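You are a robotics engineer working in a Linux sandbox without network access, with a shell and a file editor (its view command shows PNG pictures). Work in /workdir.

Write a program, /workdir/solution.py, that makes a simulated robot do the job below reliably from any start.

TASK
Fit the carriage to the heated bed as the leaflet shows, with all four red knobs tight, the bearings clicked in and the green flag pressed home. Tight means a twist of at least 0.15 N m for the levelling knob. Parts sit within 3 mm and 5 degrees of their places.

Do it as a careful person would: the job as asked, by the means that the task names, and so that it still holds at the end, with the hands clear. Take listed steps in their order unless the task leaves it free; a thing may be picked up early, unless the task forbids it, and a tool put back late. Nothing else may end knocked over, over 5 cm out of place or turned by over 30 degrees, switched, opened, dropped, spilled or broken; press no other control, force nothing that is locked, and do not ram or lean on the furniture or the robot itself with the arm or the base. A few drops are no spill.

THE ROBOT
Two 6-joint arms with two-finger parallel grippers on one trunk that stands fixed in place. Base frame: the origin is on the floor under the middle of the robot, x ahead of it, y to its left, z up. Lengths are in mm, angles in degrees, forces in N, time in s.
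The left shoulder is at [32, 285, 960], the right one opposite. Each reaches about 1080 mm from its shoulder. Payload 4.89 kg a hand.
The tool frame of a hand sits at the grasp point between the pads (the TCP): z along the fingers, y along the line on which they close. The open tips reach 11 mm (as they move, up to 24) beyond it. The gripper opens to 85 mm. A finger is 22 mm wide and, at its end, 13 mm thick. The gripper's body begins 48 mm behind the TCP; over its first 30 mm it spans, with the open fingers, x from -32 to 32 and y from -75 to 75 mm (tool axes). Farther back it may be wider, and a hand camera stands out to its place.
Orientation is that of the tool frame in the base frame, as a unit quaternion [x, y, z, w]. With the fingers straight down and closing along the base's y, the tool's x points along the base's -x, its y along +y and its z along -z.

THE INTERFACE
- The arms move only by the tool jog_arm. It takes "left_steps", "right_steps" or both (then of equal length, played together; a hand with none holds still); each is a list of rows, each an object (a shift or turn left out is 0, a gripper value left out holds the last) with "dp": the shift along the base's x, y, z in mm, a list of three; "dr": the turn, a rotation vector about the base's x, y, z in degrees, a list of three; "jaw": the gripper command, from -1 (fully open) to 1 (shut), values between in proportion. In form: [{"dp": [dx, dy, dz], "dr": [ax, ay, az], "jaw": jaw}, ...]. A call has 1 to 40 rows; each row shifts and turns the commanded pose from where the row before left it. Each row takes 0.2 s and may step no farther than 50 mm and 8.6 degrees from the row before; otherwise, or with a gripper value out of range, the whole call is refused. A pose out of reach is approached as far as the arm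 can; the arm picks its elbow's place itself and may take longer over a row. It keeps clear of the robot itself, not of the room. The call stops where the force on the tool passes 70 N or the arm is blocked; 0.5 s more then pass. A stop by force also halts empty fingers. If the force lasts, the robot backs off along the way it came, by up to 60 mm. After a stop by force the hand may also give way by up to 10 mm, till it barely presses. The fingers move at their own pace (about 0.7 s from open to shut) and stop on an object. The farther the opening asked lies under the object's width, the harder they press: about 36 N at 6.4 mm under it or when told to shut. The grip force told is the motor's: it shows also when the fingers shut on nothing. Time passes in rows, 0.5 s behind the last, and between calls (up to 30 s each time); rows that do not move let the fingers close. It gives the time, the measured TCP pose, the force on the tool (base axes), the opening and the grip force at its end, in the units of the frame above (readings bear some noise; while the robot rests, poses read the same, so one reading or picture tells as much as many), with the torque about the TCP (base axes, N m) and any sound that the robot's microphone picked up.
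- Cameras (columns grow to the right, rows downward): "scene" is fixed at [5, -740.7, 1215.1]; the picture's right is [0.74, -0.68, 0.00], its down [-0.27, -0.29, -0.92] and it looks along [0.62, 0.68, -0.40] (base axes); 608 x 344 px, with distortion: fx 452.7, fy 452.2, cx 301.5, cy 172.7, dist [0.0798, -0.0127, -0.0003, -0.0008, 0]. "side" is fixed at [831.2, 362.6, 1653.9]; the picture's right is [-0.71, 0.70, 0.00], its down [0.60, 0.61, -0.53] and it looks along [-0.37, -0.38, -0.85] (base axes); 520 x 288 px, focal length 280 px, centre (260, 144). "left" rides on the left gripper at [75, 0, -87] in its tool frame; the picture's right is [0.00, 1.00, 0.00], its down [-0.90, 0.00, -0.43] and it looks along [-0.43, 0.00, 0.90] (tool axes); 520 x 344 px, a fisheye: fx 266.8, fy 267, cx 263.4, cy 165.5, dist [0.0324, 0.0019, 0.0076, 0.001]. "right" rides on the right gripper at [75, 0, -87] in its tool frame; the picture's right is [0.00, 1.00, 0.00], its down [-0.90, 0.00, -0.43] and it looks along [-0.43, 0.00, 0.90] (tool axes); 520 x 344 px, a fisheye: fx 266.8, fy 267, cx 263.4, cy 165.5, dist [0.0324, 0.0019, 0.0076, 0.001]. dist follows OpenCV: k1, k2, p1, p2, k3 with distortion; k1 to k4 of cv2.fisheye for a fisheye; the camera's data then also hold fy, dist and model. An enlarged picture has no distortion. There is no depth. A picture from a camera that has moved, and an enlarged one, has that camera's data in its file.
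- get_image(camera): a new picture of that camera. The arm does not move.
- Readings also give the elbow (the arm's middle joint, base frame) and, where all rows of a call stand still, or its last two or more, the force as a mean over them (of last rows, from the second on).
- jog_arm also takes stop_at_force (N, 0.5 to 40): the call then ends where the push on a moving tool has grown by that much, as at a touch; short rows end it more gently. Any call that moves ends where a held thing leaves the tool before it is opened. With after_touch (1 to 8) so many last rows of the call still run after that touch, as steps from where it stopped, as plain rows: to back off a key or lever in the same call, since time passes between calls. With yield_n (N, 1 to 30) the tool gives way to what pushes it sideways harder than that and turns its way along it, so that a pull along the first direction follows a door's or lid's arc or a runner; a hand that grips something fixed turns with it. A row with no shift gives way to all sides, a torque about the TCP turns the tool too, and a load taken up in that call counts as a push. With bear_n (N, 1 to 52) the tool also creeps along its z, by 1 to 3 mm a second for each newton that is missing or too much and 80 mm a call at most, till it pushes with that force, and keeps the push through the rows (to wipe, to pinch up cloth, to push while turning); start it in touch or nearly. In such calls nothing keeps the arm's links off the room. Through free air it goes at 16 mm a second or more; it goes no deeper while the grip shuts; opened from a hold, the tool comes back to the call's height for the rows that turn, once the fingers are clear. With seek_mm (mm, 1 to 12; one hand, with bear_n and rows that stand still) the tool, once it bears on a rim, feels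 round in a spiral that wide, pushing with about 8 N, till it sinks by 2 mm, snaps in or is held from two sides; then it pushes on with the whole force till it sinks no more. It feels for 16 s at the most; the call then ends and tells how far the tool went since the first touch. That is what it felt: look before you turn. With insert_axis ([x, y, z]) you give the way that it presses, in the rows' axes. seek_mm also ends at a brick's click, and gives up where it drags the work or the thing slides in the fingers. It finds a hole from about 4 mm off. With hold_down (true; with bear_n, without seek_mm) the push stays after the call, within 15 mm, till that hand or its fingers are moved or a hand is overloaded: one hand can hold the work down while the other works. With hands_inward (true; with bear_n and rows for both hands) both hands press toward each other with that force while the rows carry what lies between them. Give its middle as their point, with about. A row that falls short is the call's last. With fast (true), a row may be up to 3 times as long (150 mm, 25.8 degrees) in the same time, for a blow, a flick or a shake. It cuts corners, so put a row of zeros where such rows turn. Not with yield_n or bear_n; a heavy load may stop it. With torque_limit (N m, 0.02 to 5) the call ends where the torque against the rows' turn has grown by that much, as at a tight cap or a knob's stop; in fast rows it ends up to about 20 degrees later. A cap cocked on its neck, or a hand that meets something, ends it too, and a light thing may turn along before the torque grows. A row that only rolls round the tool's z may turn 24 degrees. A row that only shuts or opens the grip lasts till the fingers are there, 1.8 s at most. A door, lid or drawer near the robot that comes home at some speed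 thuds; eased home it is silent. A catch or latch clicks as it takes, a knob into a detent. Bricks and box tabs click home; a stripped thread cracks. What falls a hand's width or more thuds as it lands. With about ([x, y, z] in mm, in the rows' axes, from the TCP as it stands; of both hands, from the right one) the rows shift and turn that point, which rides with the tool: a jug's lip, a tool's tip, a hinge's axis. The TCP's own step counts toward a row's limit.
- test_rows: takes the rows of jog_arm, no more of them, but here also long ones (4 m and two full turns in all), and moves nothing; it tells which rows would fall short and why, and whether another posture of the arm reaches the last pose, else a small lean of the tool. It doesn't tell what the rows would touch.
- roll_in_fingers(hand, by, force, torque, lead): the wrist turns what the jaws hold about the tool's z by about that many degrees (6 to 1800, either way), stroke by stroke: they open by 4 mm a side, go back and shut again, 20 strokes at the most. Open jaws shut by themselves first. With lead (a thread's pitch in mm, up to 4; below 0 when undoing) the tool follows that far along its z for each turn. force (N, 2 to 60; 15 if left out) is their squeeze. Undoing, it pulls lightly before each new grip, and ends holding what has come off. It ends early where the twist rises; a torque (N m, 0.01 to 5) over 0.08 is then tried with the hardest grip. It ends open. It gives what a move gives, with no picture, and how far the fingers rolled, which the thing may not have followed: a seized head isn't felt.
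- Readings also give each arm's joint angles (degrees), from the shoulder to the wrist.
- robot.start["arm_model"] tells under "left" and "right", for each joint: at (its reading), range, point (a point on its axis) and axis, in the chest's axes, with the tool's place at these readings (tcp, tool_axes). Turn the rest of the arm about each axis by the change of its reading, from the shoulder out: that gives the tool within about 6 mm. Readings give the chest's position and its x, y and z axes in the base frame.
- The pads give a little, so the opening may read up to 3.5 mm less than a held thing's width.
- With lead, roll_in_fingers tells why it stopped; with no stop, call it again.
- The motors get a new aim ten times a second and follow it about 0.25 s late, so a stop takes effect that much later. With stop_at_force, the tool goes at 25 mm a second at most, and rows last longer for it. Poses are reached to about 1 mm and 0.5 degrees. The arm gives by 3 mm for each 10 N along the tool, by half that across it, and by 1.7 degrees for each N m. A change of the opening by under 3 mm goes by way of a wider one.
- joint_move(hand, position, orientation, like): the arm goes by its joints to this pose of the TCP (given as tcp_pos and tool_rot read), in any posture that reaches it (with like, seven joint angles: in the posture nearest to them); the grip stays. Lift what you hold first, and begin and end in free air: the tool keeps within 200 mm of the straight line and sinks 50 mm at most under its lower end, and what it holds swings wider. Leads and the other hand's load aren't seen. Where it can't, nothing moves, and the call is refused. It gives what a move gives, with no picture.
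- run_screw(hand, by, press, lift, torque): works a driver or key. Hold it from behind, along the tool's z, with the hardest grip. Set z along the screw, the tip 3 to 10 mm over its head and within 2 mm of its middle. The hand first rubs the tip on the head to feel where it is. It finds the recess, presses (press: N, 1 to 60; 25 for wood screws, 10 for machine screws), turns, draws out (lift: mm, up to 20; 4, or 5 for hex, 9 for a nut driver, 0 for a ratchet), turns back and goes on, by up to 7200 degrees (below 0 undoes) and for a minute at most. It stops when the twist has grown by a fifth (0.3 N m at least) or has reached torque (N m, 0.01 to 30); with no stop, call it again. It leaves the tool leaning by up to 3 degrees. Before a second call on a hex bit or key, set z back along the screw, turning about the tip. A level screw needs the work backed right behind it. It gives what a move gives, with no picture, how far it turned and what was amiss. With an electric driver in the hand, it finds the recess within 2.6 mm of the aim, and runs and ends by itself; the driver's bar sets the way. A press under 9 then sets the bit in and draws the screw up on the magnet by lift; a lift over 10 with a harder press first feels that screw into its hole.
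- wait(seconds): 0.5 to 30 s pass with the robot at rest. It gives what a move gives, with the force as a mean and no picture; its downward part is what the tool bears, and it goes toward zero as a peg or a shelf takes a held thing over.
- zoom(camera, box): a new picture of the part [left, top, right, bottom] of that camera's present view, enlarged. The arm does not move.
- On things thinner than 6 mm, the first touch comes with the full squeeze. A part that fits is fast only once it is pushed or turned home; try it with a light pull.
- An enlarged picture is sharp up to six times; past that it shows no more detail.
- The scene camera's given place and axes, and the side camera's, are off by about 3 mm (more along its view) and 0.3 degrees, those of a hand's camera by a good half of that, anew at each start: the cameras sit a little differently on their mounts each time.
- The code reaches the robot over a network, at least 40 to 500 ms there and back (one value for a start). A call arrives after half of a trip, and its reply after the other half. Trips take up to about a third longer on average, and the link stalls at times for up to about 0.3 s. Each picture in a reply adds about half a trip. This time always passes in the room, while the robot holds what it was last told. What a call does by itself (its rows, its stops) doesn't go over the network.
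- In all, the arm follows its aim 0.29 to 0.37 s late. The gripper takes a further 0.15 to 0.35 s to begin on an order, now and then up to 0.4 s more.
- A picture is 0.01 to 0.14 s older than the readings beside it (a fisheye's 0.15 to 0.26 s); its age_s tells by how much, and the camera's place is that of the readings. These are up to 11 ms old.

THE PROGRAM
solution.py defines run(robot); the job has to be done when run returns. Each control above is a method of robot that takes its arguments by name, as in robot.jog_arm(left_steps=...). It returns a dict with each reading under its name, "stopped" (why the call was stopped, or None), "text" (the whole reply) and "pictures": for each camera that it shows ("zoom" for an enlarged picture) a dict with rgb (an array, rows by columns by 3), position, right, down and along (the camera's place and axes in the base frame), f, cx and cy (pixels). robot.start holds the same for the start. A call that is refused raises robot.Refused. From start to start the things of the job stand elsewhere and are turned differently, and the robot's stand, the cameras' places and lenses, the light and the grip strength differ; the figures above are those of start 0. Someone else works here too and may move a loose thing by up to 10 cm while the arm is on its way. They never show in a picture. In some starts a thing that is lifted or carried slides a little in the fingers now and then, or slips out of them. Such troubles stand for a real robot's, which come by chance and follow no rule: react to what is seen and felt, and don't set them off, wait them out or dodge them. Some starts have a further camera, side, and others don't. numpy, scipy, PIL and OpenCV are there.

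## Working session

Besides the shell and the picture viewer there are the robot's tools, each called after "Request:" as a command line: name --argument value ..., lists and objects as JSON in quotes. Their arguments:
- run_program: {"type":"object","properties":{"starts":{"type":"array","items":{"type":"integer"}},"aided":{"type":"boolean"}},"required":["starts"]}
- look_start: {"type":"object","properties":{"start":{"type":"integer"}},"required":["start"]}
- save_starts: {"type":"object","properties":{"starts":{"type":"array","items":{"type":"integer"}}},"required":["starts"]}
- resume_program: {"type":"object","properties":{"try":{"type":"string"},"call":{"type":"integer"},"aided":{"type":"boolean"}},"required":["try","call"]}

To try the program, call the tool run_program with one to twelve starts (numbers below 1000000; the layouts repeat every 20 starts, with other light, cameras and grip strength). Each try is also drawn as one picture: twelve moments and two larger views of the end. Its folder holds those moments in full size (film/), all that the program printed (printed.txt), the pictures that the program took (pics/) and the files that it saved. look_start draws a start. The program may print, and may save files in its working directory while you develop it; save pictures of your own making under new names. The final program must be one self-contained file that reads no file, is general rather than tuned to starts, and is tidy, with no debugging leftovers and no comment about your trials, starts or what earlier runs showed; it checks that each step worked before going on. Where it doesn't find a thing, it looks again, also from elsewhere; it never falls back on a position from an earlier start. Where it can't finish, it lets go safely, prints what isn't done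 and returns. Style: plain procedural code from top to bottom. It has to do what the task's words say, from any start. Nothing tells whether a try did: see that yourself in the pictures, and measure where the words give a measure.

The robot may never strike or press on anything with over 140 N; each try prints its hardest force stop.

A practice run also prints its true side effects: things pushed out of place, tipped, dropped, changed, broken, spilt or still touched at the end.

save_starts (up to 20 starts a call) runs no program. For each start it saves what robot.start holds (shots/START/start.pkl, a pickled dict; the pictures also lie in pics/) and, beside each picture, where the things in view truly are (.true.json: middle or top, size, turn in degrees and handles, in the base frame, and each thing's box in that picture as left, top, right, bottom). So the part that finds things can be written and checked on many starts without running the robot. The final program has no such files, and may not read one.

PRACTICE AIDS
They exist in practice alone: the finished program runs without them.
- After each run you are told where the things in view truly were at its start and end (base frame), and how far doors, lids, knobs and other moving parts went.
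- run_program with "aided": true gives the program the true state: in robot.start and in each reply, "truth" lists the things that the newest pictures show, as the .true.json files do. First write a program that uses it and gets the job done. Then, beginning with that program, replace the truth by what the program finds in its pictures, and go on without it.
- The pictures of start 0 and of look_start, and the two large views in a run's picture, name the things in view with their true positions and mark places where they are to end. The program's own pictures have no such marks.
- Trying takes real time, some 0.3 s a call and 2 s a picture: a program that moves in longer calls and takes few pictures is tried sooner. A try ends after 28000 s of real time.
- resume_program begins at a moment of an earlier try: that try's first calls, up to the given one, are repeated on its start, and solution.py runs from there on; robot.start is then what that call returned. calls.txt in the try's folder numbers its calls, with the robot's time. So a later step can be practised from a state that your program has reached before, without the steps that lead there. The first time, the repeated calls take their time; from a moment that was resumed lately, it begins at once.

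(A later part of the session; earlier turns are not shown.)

Request:
run_program --starts '[0]' --aided true

```text
start 0: the program ran to its end; ended at 1 s after 4 calls; force stops 0; side effects: none; picture: runs/002_start0/film.png
truly, at the start (base frame, mm): strain relief middle [566.0, 245.0, 748.0], turned -90.0 degrees; short spacer middle [669.0, -126.0, 747.0], turned -117.0 degrees; long spacer middle [332.0, -199.0, 749.0], turned 62.0 degrees; long spacer middle [422.0, -113.0, 749.0], turned 120.0 degrees; long spacer middle [477.0, -297.0, 749.0], turned 11.0 degrees; bed carriage middle [435.0, 270.0, 751.0], turned 175.0 degrees; linear bearing middle [688.0, 282.0, 747.0], turned -78.0 degrees; linear bearing middle [613.0, -110.0, 747.0], turned 106.0 degrees; linear bearing middle [671.0, -15.0, 747.0], turned -84.0 degrees; levelling knob middle [383.0, -188.0, 745.0], turned 18.0 degrees; levelling knob middle [402.0, -267.0, 745.0], turned 31.0 degrees; levelling knob middle [491.0, -191.0, 745.0], turned 167.0 degrees; levelling knob middle [598.0, -298.0, 745.0], turned -42.0 degrees; end stop flag middle [624.0, 83.0, 766.0], turned -165.0 degrees; bearing rest middle [620.0, 125.0, 749.0], turned -90.0 degrees; heated bed middle [445.0, 20.0, 761.0], turned -90.0 degrees
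truly, at the end (base frame, mm): strain relief middle [566.0, 245.0, 748.0], turned -90.0 degrees; short spacer middle [669.0, -126.0, 747.0], turned -117.0 degrees; long spacer middle [332.0, -199.0, 749.0], turned 62.0 degrees; long spacer middle [422.0, -113.0, 749.0], turned 120.0 degrees; long spacer middle [477.0, -297.0, 749.0], turned 11.0 degrees; bed carriage middle [435.0, 270.0, 751.0], turned 175.0 degrees; linear bearing middle [688.0, 282.0, 747.0], turned -78.0 degrees; linear bearing middle [613.0, -110.0, 747.0], turned 106.0 degrees; linear bearing middle [671.0, -15.0, 747.0], turned -84.0 degrees; levelling knob middle [383.0, -188.0, 745.0], turned 18.0 degrees; levelling knob middle [402.0, -267.0, 745.0], turned 31.0 degrees; levelling knob middle [491.0, -191.0, 745.0], turned 167.0 degrees; levelling knob middle [598.0, -298.0, 745.0], turned -42.0 degrees; end stop flag middle [624.0, 83.0, 766.0], turned -165.0 degrees; bearing rest middle [620.0, 125.0, 749.0], turned -90.0 degrees; heated bed middle [445.0, 20.0, 761.0], turned -90.0 degrees
2.31 times; it has an f, cx and cy of its own
{'position': array([   5. , -740.7, 1215.1]), 'right': array([ 0.7375, -0.6754,  0.    ]), 'down': array([-0.267 , -0.2916, -0.9185]), 'along': array([ 0.6203,  0.6774, -0.3954]), 'f': 1305.2, 'cx': 563.7, 'cy': 94.1, 'age_s': 0.062} (346, 608, 3)
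```

```bash
cd /workdir; ls -R runs/002_start0; cat runs/002_start0/calls.txt; cat runs/002_start0/printed.txt
```

```text
runs/002_start0:
calls.txt
film
film.png
pics
printed.txt
solution.py

runs/002_start0/film:
00_0s.png
01_0s.png
02_0s.png
03_0s.png
04_0s.png
05_0s.png
06_1s.png
07_1s.png
08_1s.png
09_1s.png
10_1s.png
11_1s.png

runs/002_start0/pics:
000_left.json
000_left.png
000_right.json
000_right.png
000_scene.json
000_scene.png
000_side.json
000_side.png
001_zoom.json
001_zoom.png
002_zoom.json
002_zoom.png
003_zoom.json
003_zoom.png
004_zoom.json
004_zoom.png
1 0.2 s zoom
2 0.5 s zoom
3 0.7 s zoom
4 1.0 s zoom
2.31 times; it has an f, cx and cy of its own
{'position': array([   5. , -740.7, 1215.1]), 'right': array([ 0.7375, -0.6754,  0.    ]), 'down': array([-0.267 , -0.2916, -0.9185]), 'along': array([ 0.6203,  0.6774, -0.3954]), 'f': 1305.2, 'cx': 563.7, 'cy': 94.1, 'age_s': 0.062} (346, 608, 3)
```

View /workdir/runs/002_start0/film.png

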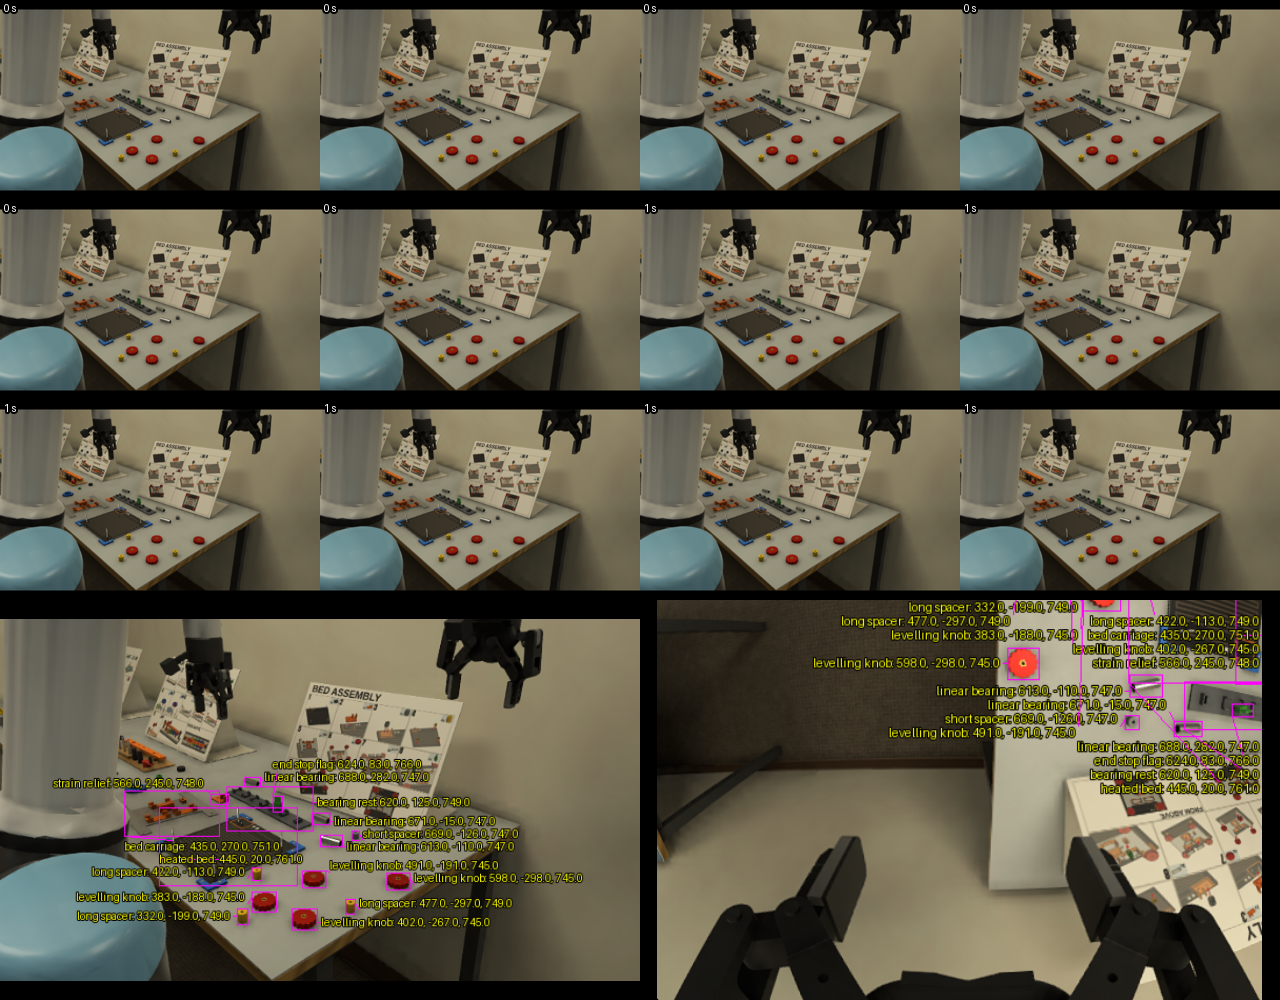

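View /workdir/runs/002_start0/pics/001_zoom.png

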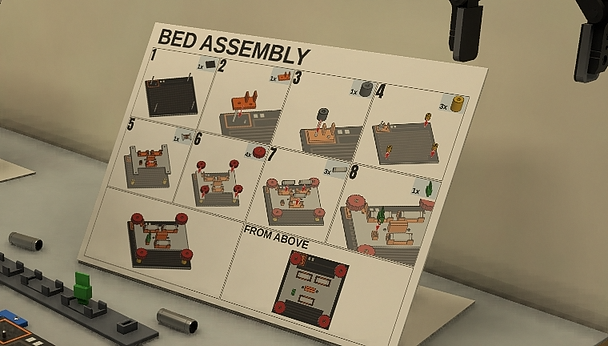

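View /workdir/runs/002_start0/pics/002_zoom.png

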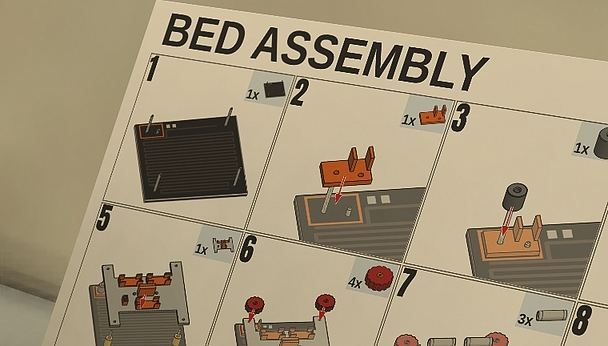

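View /workdir/runs/002_start0/pics/004_zoom.png

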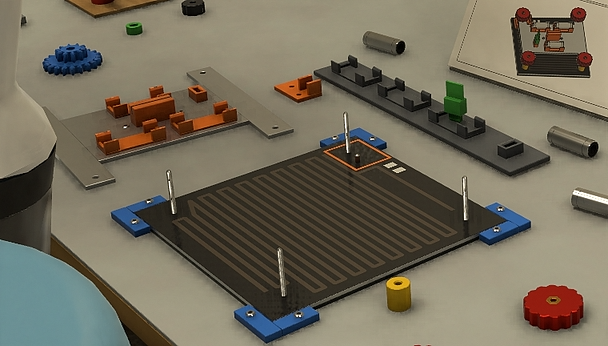

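```bash
cd /workdir; mkdir -p dev; cat > dev/lib0.py <<'E'
import numpy as np, cv2, math
from scipy.spatial.transform import Rotation as Rot
S={}
def upd(r):
    for k,v in r.items():
        if k!='pictures': S[k]=v
    return r
def pose(h):
    return np.array(S[h+'_tcp_pos'],float), Rot.from_quat(S[h+'_tool_rot'])
def down(yaw=0,pitch=0):
    return Rot.from_euler('z',yaw,degrees=True)*Rot.from_euler('y',-pitch,degrees=True)*Rot.from_quat([0,1,0,0])
def move(robot,h,p=None,R=None,jaw=None,step=45,**kw):
    p0,R0=pose(h)
    p=p0 if p is None else np.array(p,float); R=R0 if R is None else R
    dp=p-p0; dr=np.degrees((R*R0.inv()).as_rotvec())
    n=max(1,math.ceil(np.linalg.norm(dp)/step),math.ceil(np.linalg.norm(dr)/8))
    row={'dp':(dp/n).tolist(),'dr':(dr/n).tolist()}
    if jaw is not None: row['jaw']=jaw
    r=upd(robot.jog_arm(**{h+'_steps':[row]*n},**kw))
    return r
def proj(pic,P):
    d=np.asarray(P,float)-pic['position']
    x,y,z=d@pic['right'],d@pic['down'],d@pic['along']
    if pic.get('model')=='fisheye':
        r=np.hypot(x,y); th=np.arctan2(r,z); k=pic['dist']
        td=th*(1+k[0]*th**2+k[1]*th**4+k[2]*th**6+k[3]*th**8)
        s=td/np.maximum(r,1e-9); u,v=x*s,y*s
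    elif 'dist' in pic:
        k=pic['dist']; a,b=x/z,y/z; r2=a*a+b*b; s=1+k[0]*r2+k[1]*r2**2+k[4]*r2**3
        u=a*s+2*k[2]*a*b+k[3]*(r2+2*a*a); v=b*s+k[2]*(r2+2*b*b)+2*k[3]*a*b
    else: u,v=x/z,y/z
    return np.stack([pic['cx']+pic['f']*u,pic['cy']+pic.get('fy',pic['f'])*v],-1)
def cam_at(robot,h,c,R):
    return move(robot,h,np.array(c)-R.apply([75,0,-87]),R)
E
cat > solution.py <<'E'
import sys; sys.path.insert(0,'/workdir/dev')
from lib0 import *
def run(robot):
    upd(robot.start)
    r=move(robot,'left',[560,20,1000],down(0,30))
    print(r['text']); print(r.keys(), r['pictures'].keys())
    r=robot.get_image(camera='left'); print(r['text']); print(r.keys())
    for i in range(4):
        for j in range(3):
            r=robot.zoom(camera='left',box=[60+i*100,40+j*66,60+i*100+110,40+j*66+73])
    print(r['text'])
E
```

```text
(no output)
```

Request:
run_program --starts '[0]' --aided true

```text
start 0: the program ran to its end; ended at 5 s after 14 calls; force stops 0; side effects: none; picture: runs/003_start0/film.png
truly, at the start (base frame, mm): strain relief middle [566.0, 245.0, 748.0], turned -90.0 degrees; short spacer middle [669.0, -126.0, 747.0], turned -117.0 degrees; long spacer middle [332.0, -199.0, 749.0], turned 62.0 degrees; long spacer middle [422.0, -113.0, 749.0], turned 120.0 degrees; long spacer middle [477.0, -297.0, 749.0], turned 11.0 degrees; bed carriage middle [435.0, 270.0, 751.0], turned 175.0 degrees; linear bearing middle [688.0, 282.0, 747.0], turned -78.0 degrees; linear bearing middle [613.0, -110.0, 747.0], turned 106.0 degrees; linear bearing middle [671.0, -15.0, 747.0], turned -84.0 degrees; levelling knob middle [383.0, -188.0, 745.0], turned 18.0 degrees; levelling knob middle [402.0, -267.0, 745.0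], turned 31.0 degrees; levelling knob middle [491.0, -191.0, 745.0], turned 167.0 degrees; levelling knob middle [598.0, -298.0, 745.0], turned -42.0 degrees; end stop flag middle [624.0, 83.0, 766.0], turned -165.0 degrees; bearing rest middle [620.0, 125.0, 749.0], turned -90.0 degrees; heated bed middle [445.0, 20.0, 761.0], turned -90.0 degrees
truly, at the end (base frame, mm): strain relief middle [566.0, 245.0, 748.0], turned -90.0 degrees; short spacer middle [669.0, -126.0, 747.0], turned -117.0 degrees; long spacer middle [332.0, -199.0, 749.0], turned 62.0 degrees; long spacer middle [422.0, -113.0, 749.0], turned 120.0 degrees; long spacer middle [477.0, -297.0, 749.0], turned 11.0 degrees; bed carriage middle [435.0, 270.0, 751.0], turned 175.0 degrees; linear bearing middle [688.0, 282.0, 747.0], turned -78.0 degrees; linear bearing middle [613.0, -110.0, 747.0], turned 106.0 degrees; linear bearing middle [671.0, -15.0, 747.0], turned -84.0 degrees; levelling knob middle [383.0, -188.0, 745.0], turned 18.0 degrees; levelling knob middle [402.0, -267.0, 745.0], turned 31.0 degrees; levelling knob middle [491.0, -191.0, 745.0], turned 167.0 degrees; levelling knob middle [598.0, -298.0, 745.0], turned -42.0 degrees; end stop flag middle [624.0, 83.0, 766.0], turned -165.0 degrees; heated bed middle [445.0, 20.0, 761.0], turned -90.0 degrees; bearing rest middle [620.0, 125.0, 749.0], turned -90.0 degrees
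t: 1.6
left_tcp_pos: [559.7, 18.7, 999.6]
left_tool_rot: [-0.002, 0.966, 0.0, 0.258]
left_contact_force: [-0.8, 0.0, 0.7]
left_moment: [0.05, -0.01, -0.02]
left_grip_width: 85.1
left_finger_force: 0.0
left_joint angles: [32.6, 15.2, 0.0, 106.2, 147.2, 105.6, 29.3]
left_elbow: [148.2, 353.8, 1369.8]
right_tcp_pos: [662.3, -372.6, 1077.2]
right_tool_rot: [-0.001, 1.0, -0.002, 0.0]
right_contact_force: [0.7, 0.5, 1.4]
right_moment: [0.01, -0.03, 0.0]
right_grip_width: 85.4
right_finger_force: 0.1
right_joint angles: [-8.3, 13.7, 0.0, 84.1, 97.9, 90.1, -8.3]
right_elbow: [164.1, -427.7, 1372.6]
left joints allow a turn about the tool's z of: [200.0, -140.0]
chest position: [-0.1, -0.2, 960.1]
chest axes: [[1.0, -0.0001, 0.0001], [0.0001, 1.0, 0.0], [-0.0001, 0.0, 1.0]]
dict_keys(['stopped', 'text', 't', 'left_tcp_pos', 'left_tool_rot', 'left_contact_force', 'left_moment', 'left_grip_width', 'left_finger_force', 'left_joint angles', 'left_elbow', 'right_tcp_pos', 'right_tool_rot', 'right_contact_force', 'right_moment', 'right_grip_width', 'right_finger_force', 'right_joint angles', 'right_elbow', "left joints allow a turn about the tool's z of", 'chest position', 'chest axes', 'truth', 'pictures']) dict_keys([])
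taken
dict_keys(['stopped', 'text', 'taken', 'truth', 'pictures'])
3.23 times; it has an f, cx and cy of its own
```

```bash
cd /workdir; ls runs/003_start0/pics; cat runs/003_start0/pics/003_zoom.json; cat > dev/mont.py <<'E'
import sys, cv2, numpy as np
out=sys.argv[1]; cols=int(sys.argv[2]); sc=float(sys.argv[3]); fs=sys.argv[4:]
ims=[cv2.imread(f) for f in fs]
ims=[cv2.resize(i,None,fx=sc,fy=sc,interpolation=cv2.INTER_AREA if sc<1 else cv2.INTER_CUBIC) for i in ims]
H=max(i.shape[0] for i in ims); W=max(i.shape[1] for i in ims)
rows=(len(ims)+cols-1)//cols
M=np.zeros((rows*H,cols*W,3),np.uint8)
for k,(i,f) in enumerate(zip(ims,fs)):
    y,x=k//cols*H,k%cols*W
    M[y:y+i.shape[0],x:x+i.shape[1]]=i
    cv2.putText(M,'/'.join(f.split('/')[-3::2]),(x+2,y+11),0,0.38,(0,255,255),1)
cv2.imwrite(out,M)
E
python3 dev/mont.py /tmp/m.png 3 1 runs/003_start0/pics/0{02_left,03_zoom,04_zoom,05_zoom,06_zoom,07_zoom,08_zoom,09_zoom,10_zoom,11_zoom,12_zoom,13_zoom}.png
```

```text
000_left.json
000_left.png
000_right.json
000_right.png
000_scene.json
000_scene.png
000_side.json
000_side.png
002_left.json
002_left.png
003_zoom.json
003_zoom.png
004_zoom.json
004_zoom.png
005_zoom.json
005_zoom.png
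006_zoom.json
006_zoom.png
007_zoom.json
007_zoom.png
008_zoom.json
008_zoom.png
009_zoom.json
009_zoom.png
010_zoom.json
010_zoom.png
011_zoom.json
011_zoom.png
012_zoom.json
012_zoom.png
013_zoom.json
013_zoom.png
014_zoom.json
014_zoom.png
{"position": [452.6, 17.3, 1037.7], "right": [-0.005, 1.0, -0.003], "down": [0.5669, 0.0052, 0.8239], "along": [0.8239, 0.0024, -0.5669], "f": 810.6, "cx": 817.9, "cy": 595.7, "age_s": 0.227}
```

View /tmp/m.png

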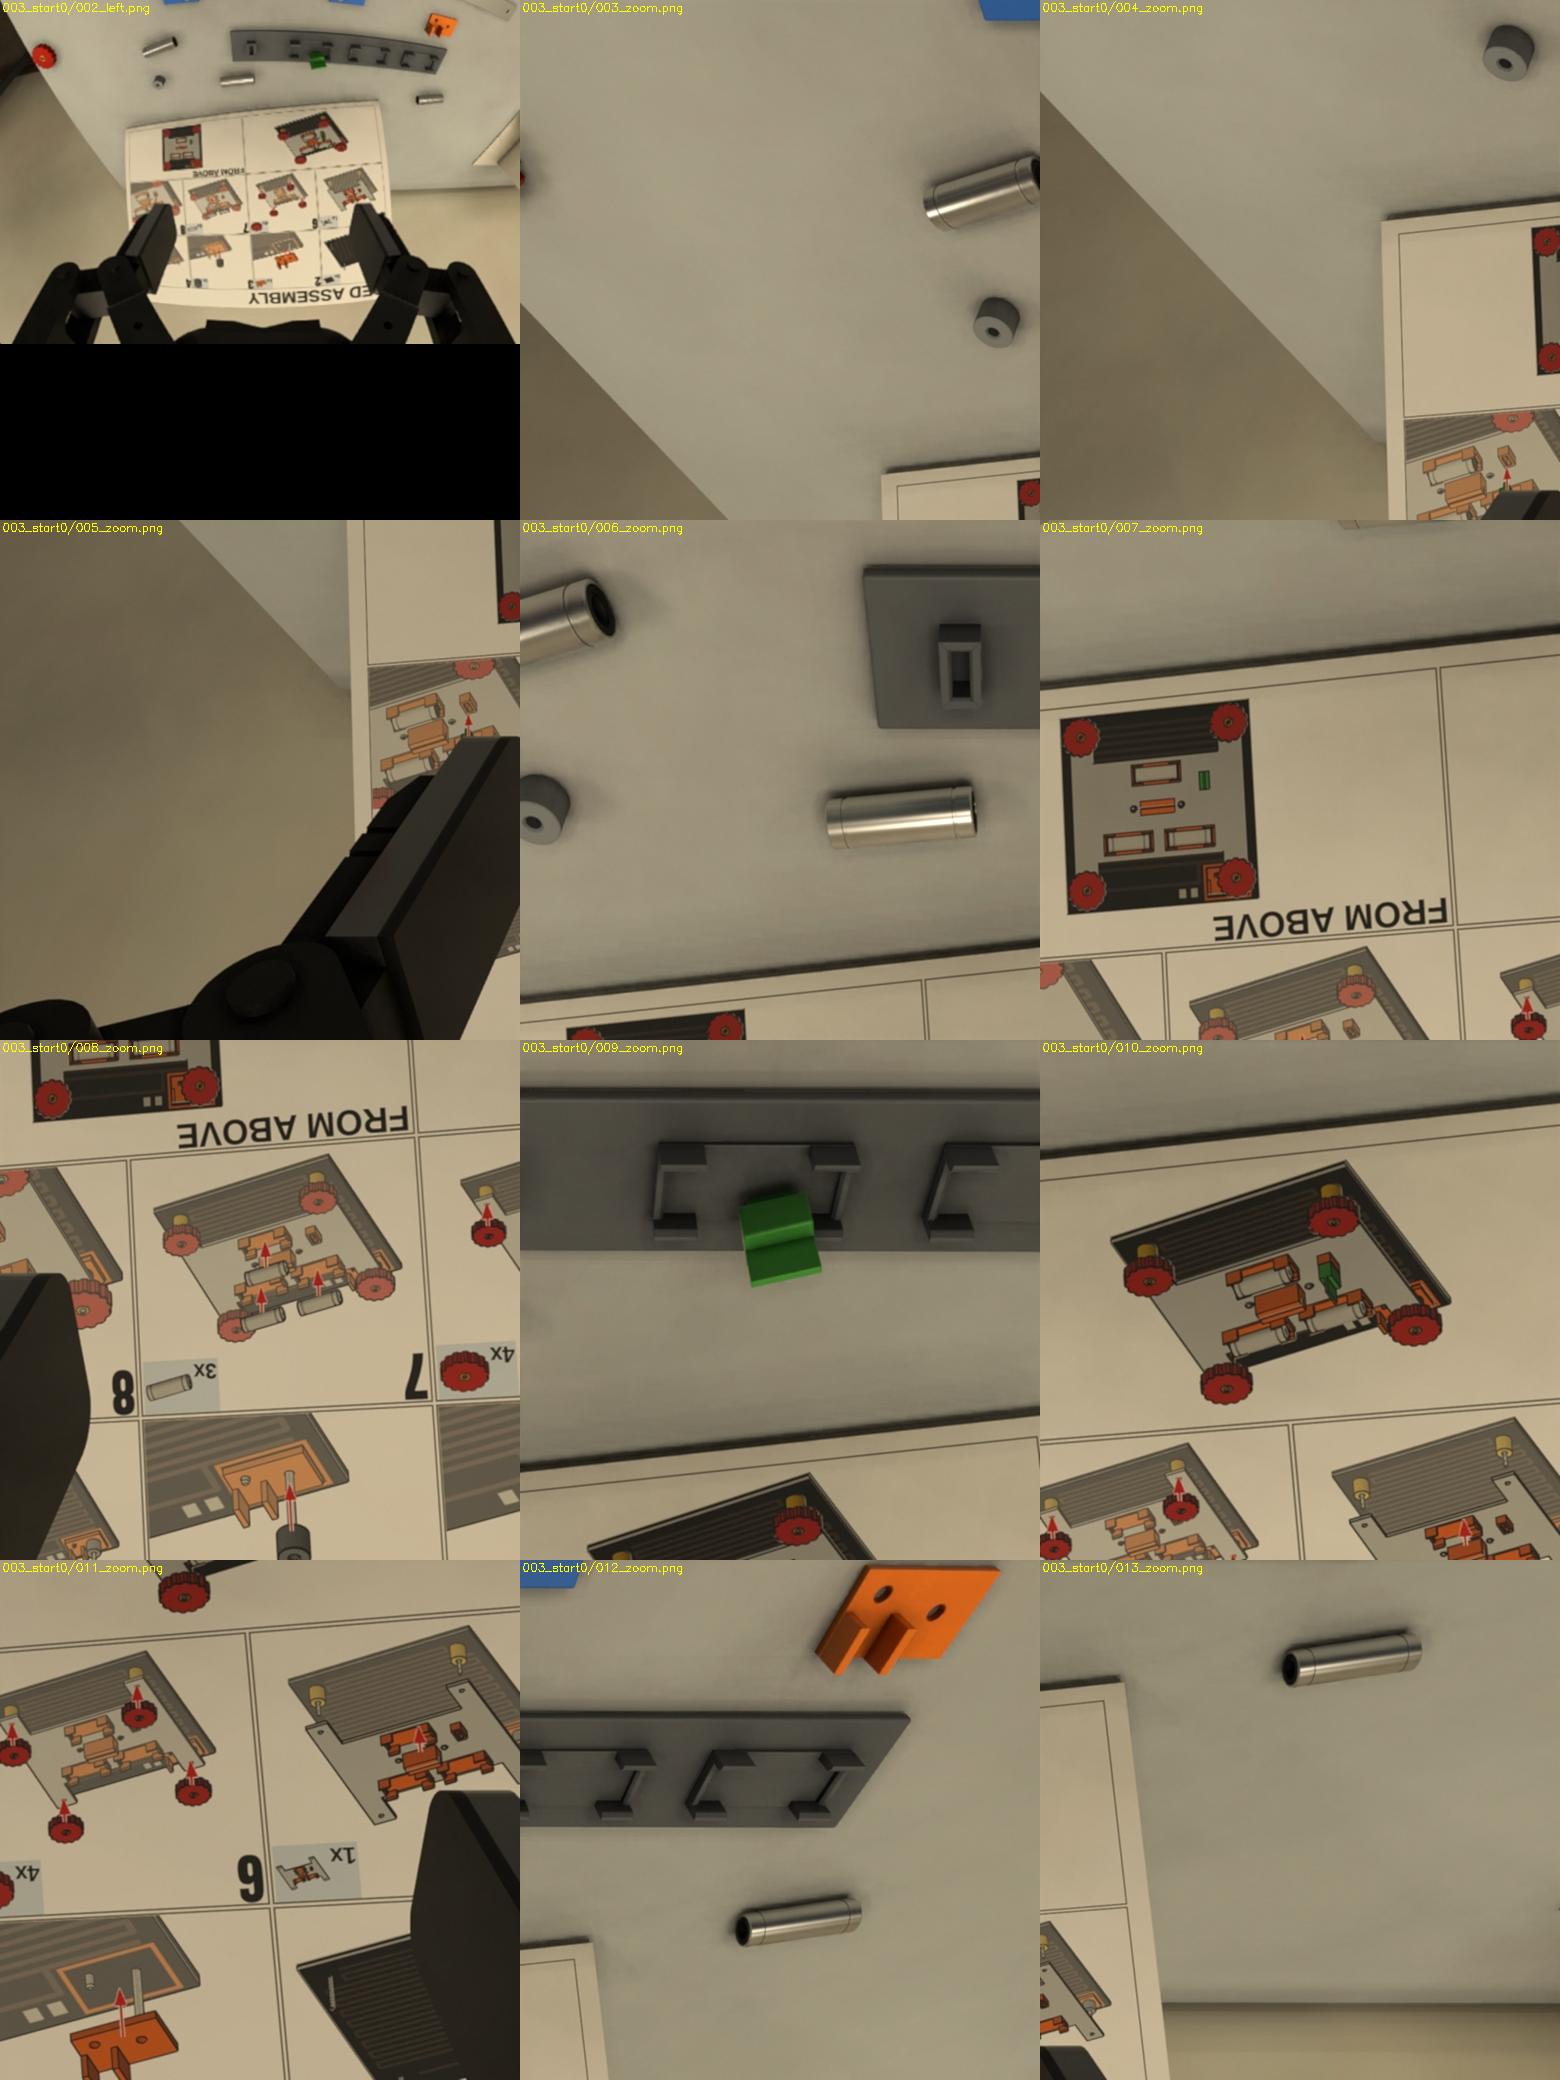

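```bash
cd /workdir; cat >> dev/lib0.py <<'E'
def look(robot,h): return robot.get_image(camera=h)['pictures'][h]
def zoom_at(robot,h,pic,P,half):
    "zoom around point P, half = half size in mm"
    P=np.array(P,float); u,v=proj(pic,P); d=np.linalg.norm(P-pic['position']); s=max(29,half/d*pic['f'])
    box=[int(max(0,u-s)),int(max(0,v-s)),int(min(520,u+s)),int(min(344,v+s))]
    r=robot.zoom(camera=h,box=box); print(box,r['text'])
    return r['pictures']['zoom']
def view(robot,h,P,dist,yaw=0,pitch=0,off=-12):
    R=down(yaw,pitch)
    a=np.radians(25.5+off); d=R.apply([-np.sin(a),0,np.cos(a)])
    cam_at(robot,h,np.array(P)-d*dist,R)
    robot.wait(seconds=0.5)
    return look(robot,h)
E
cat > solution.py <<'E'
import sys; sys.path.insert(0,'/workdir/dev')
from lib0 import *
def run(robot):
    upd(robot.start)
    r=move(robot,'left',[590,20,1060],down(0,55))
    robot.wait(seconds=0.5)
    pic=look(robot,'left')
    for b in ([150,30,260,140],[250,30,360,140],[150,110,260,220],[250,110,360,220]):
        r=robot.zoom(camera='left',box=b); print(r['text'])
    move(robot,'left',[500,100,1000],down(0,0))
    pic=view(robot,'left',[445,20,745],260,0,-10,-16)
    zoom_at(robot,'left',pic,[445,20,745],130)
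    zoom_at(robot,'left',pic,[520,95,745],35)
    pic=view(robot,'left',[435,270,745],260,0,-10,-16)
    zoom_at(robot,'left',pic,[435,270,745],110)
    zoom_at(robot,'left',pic,[435,270,745],55)
    pic=view(robot,'left',[435,270,745],200,0,30,-10)
    zoom_at(robot,'left',pic,[435,270,745],60)
    move(robot,'left',[435,270,900],down(0,0))
    pic=view(robot,'left',[435,270,745],200,-90,30,-10)
    zoom_at(robot,'left',pic,[435,270,745],60)
    move(robot,'left',[435,270,900],down(0,0))
    pic=view(robot,'left',[566,245,745],180,0,-10,-16)
    zoom_at(robot,'left',pic,[566,245,745],30)
    pic=view(robot,'left',[520,95,760],180,0,35,-10)
    zoom_at(robot,'left',pic,[520,95,760],35)
    zoom_at(robot,'left',pic,[624,83,766],30)
E
```

```text
(no output)
```

Request:
run_program --starts '[0]' --aided true

```text
start 0: the program ran to its end; ended at 36 s after 37 calls; force stops 0; side effects: none; picture: runs/004_start0/film.png
truly, at the start (base frame, mm): strain relief middle [566.0, 245.0, 748.0], turned -90.0 degrees; short spacer middle [669.0, -126.0, 747.0], turned -117.0 degrees; long spacer middle [332.0, -199.0, 749.0], turned 62.0 degrees; long spacer middle [422.0, -113.0, 749.0], turned 120.0 degrees; long spacer middle [477.0, -297.0, 749.0], turned 11.0 degrees; bed carriage middle [435.0, 270.0, 751.0], turned 175.0 degrees; linear bearing middle [688.0, 282.0, 747.0], turned -78.0 degrees; linear bearing middle [613.0, -110.0, 747.0], turned 106.0 degrees; linear bearing middle [671.0, -15.0, 747.0], turned -84.0 degrees; levelling knob middle [383.0, -188.0, 745.0], turned 18.0 degrees; levelling knob middle [402.0, -267.0, 745.0], turned 31.0 degrees; levelling knob middle [491.0, -191.0, 745.0], turned 167.0 degrees; levelling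 knob middle [598.0, -298.0, 745.0], turned -42.0 degrees; end stop flag middle [624.0, 83.0, 766.0], turned -165.0 degrees; bearing rest middle [620.0, 125.0, 749.0], turned -90.0 degrees; heated bed middle [445.0, 20.0, 761.0], turned -90.0 degrees
truly, at the end (base frame, mm): strain relief middle [566.0, 245.0, 748.0], turned -90.0 degrees; short spacer middle [669.0, -126.0, 747.0], turned -117.0 degrees; long spacer middle [332.0, -199.0, 749.0], turned 62.0 degrees; long spacer middle [422.0, -113.0, 749.0], turned 120.0 degrees; long spacer middle [477.0, -297.0, 749.0], turned 11.0 degrees; bed carriage middle [435.0, 270.0, 751.0], turned 175.0 degrees; linear bearing middle [688.0, 282.0, 747.0], turned -78.0 degrees; linear bearing middle [613.0, -110.0, 747.0], turned 106.0 degrees; linear bearing middle [671.0, -15.0, 747.0], turned -84.0 degrees; levelling knob middle [383.0, -188.0, 745.0], turned 18.0 degrees; levelling knob middle [402.0, -267.0, 745.0], turned 31.0 degrees; levelling knob middle [491.0, -191.0, 745.0], turned 167.0 degrees; levelling knob middle [598.0, -298.0, 745.0], turned -42.0 degrees; end stop flag middle [624.0, 83.0, 766.0], turned -165.0 degrees; heated bed middle [445.0, 20.0, 761.0], turned -90.0 degrees; bearing rest middle [620.0, 125.0, 749.0], turned -90.0 degrees
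3.98 times; it has an f, cx and cy of its own
4.06 times; it has an f, cx and cy of its own
4.40 times; it has an f, cx and cy of its own
4.48 times; it has an f, cx and cy of its own
[131, 0, 399, 222] 1.56 times; it has an f, cx and cy of its own
[304, 130, 371, 197] 7.13 times; it has an f, cx and cy of its own
[152, 0, 375, 202] 1.93 times; it has an f, cx and cy of its own
[208, 34, 319, 146] 4.18 times; it has an f, cx and cy of its own
[184, 35, 343, 194] 2.94 times; it has an f, cx and cy of its own
[180, 37, 341, 198] 2.91 times; it has an f, cx and cy of its own
[221, 45, 310, 133] 5.36 times; it has an f, cx and cy of its own
[212, 65, 315, 168] 4.77 times; it has an f, cx and cy of its own
[220, 159, 280, 219] 7.27 times; it has an f, cx and cy of its own
```

```bash
cd /workdir; ls runs/004_start0/pics/*.png | tr '\n' ' '; python3 - <<'E'
import cv2,numpy as np
ims=[cv2.imread(f'runs/004_start0/pics/{i:03d}_zoom.png')[::-1,::-1] for i in (7,6,5,4)]
cv2.imwrite('/tmp/m.png',np.vstack([np.hstack(ims[:2]),np.hstack(ims[2:])]))
E
python3 dev/mont.py /tmp/m2.png 3 1 $(ls runs/004_start0/pics/*zoom.png | tail -9)
```

```text
runs/004_start0/pics/000_left.png runs/004_start0/pics/000_right.png runs/004_start0/pics/000_scene.png runs/004_start0/pics/000_side.png runs/004_start0/pics/003_left.png runs/004_start0/pics/004_zoom.png runs/004_start0/pics/005_zoom.png runs/004_start0/pics/006_zoom.png runs/004_start0/pics/007_zoom.png runs/004_start0/pics/012_left.png runs/004_start0/pics/013_zoom.png runs/004_start0/pics/014_zoom.png runs/004_start0/pics/018_left.png runs/004_start0/pics/019_zoom.png runs/004_start0/pics/020_zoom.png runs/004_start0/pics/024_left.png runs/004_start0/pics/025_zoom.png runs/004_start0/pics/030_left.png runs/004_start0/pics/031_zoom.png runs/004_start0/pics/036_left.png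 runs/004_start0/pics/037_zoom.png runs/004_start0/pics/040_left.png runs/004_start0/pics/042_zoom.png runs/004_start0/pics/043_zoom.png 
```

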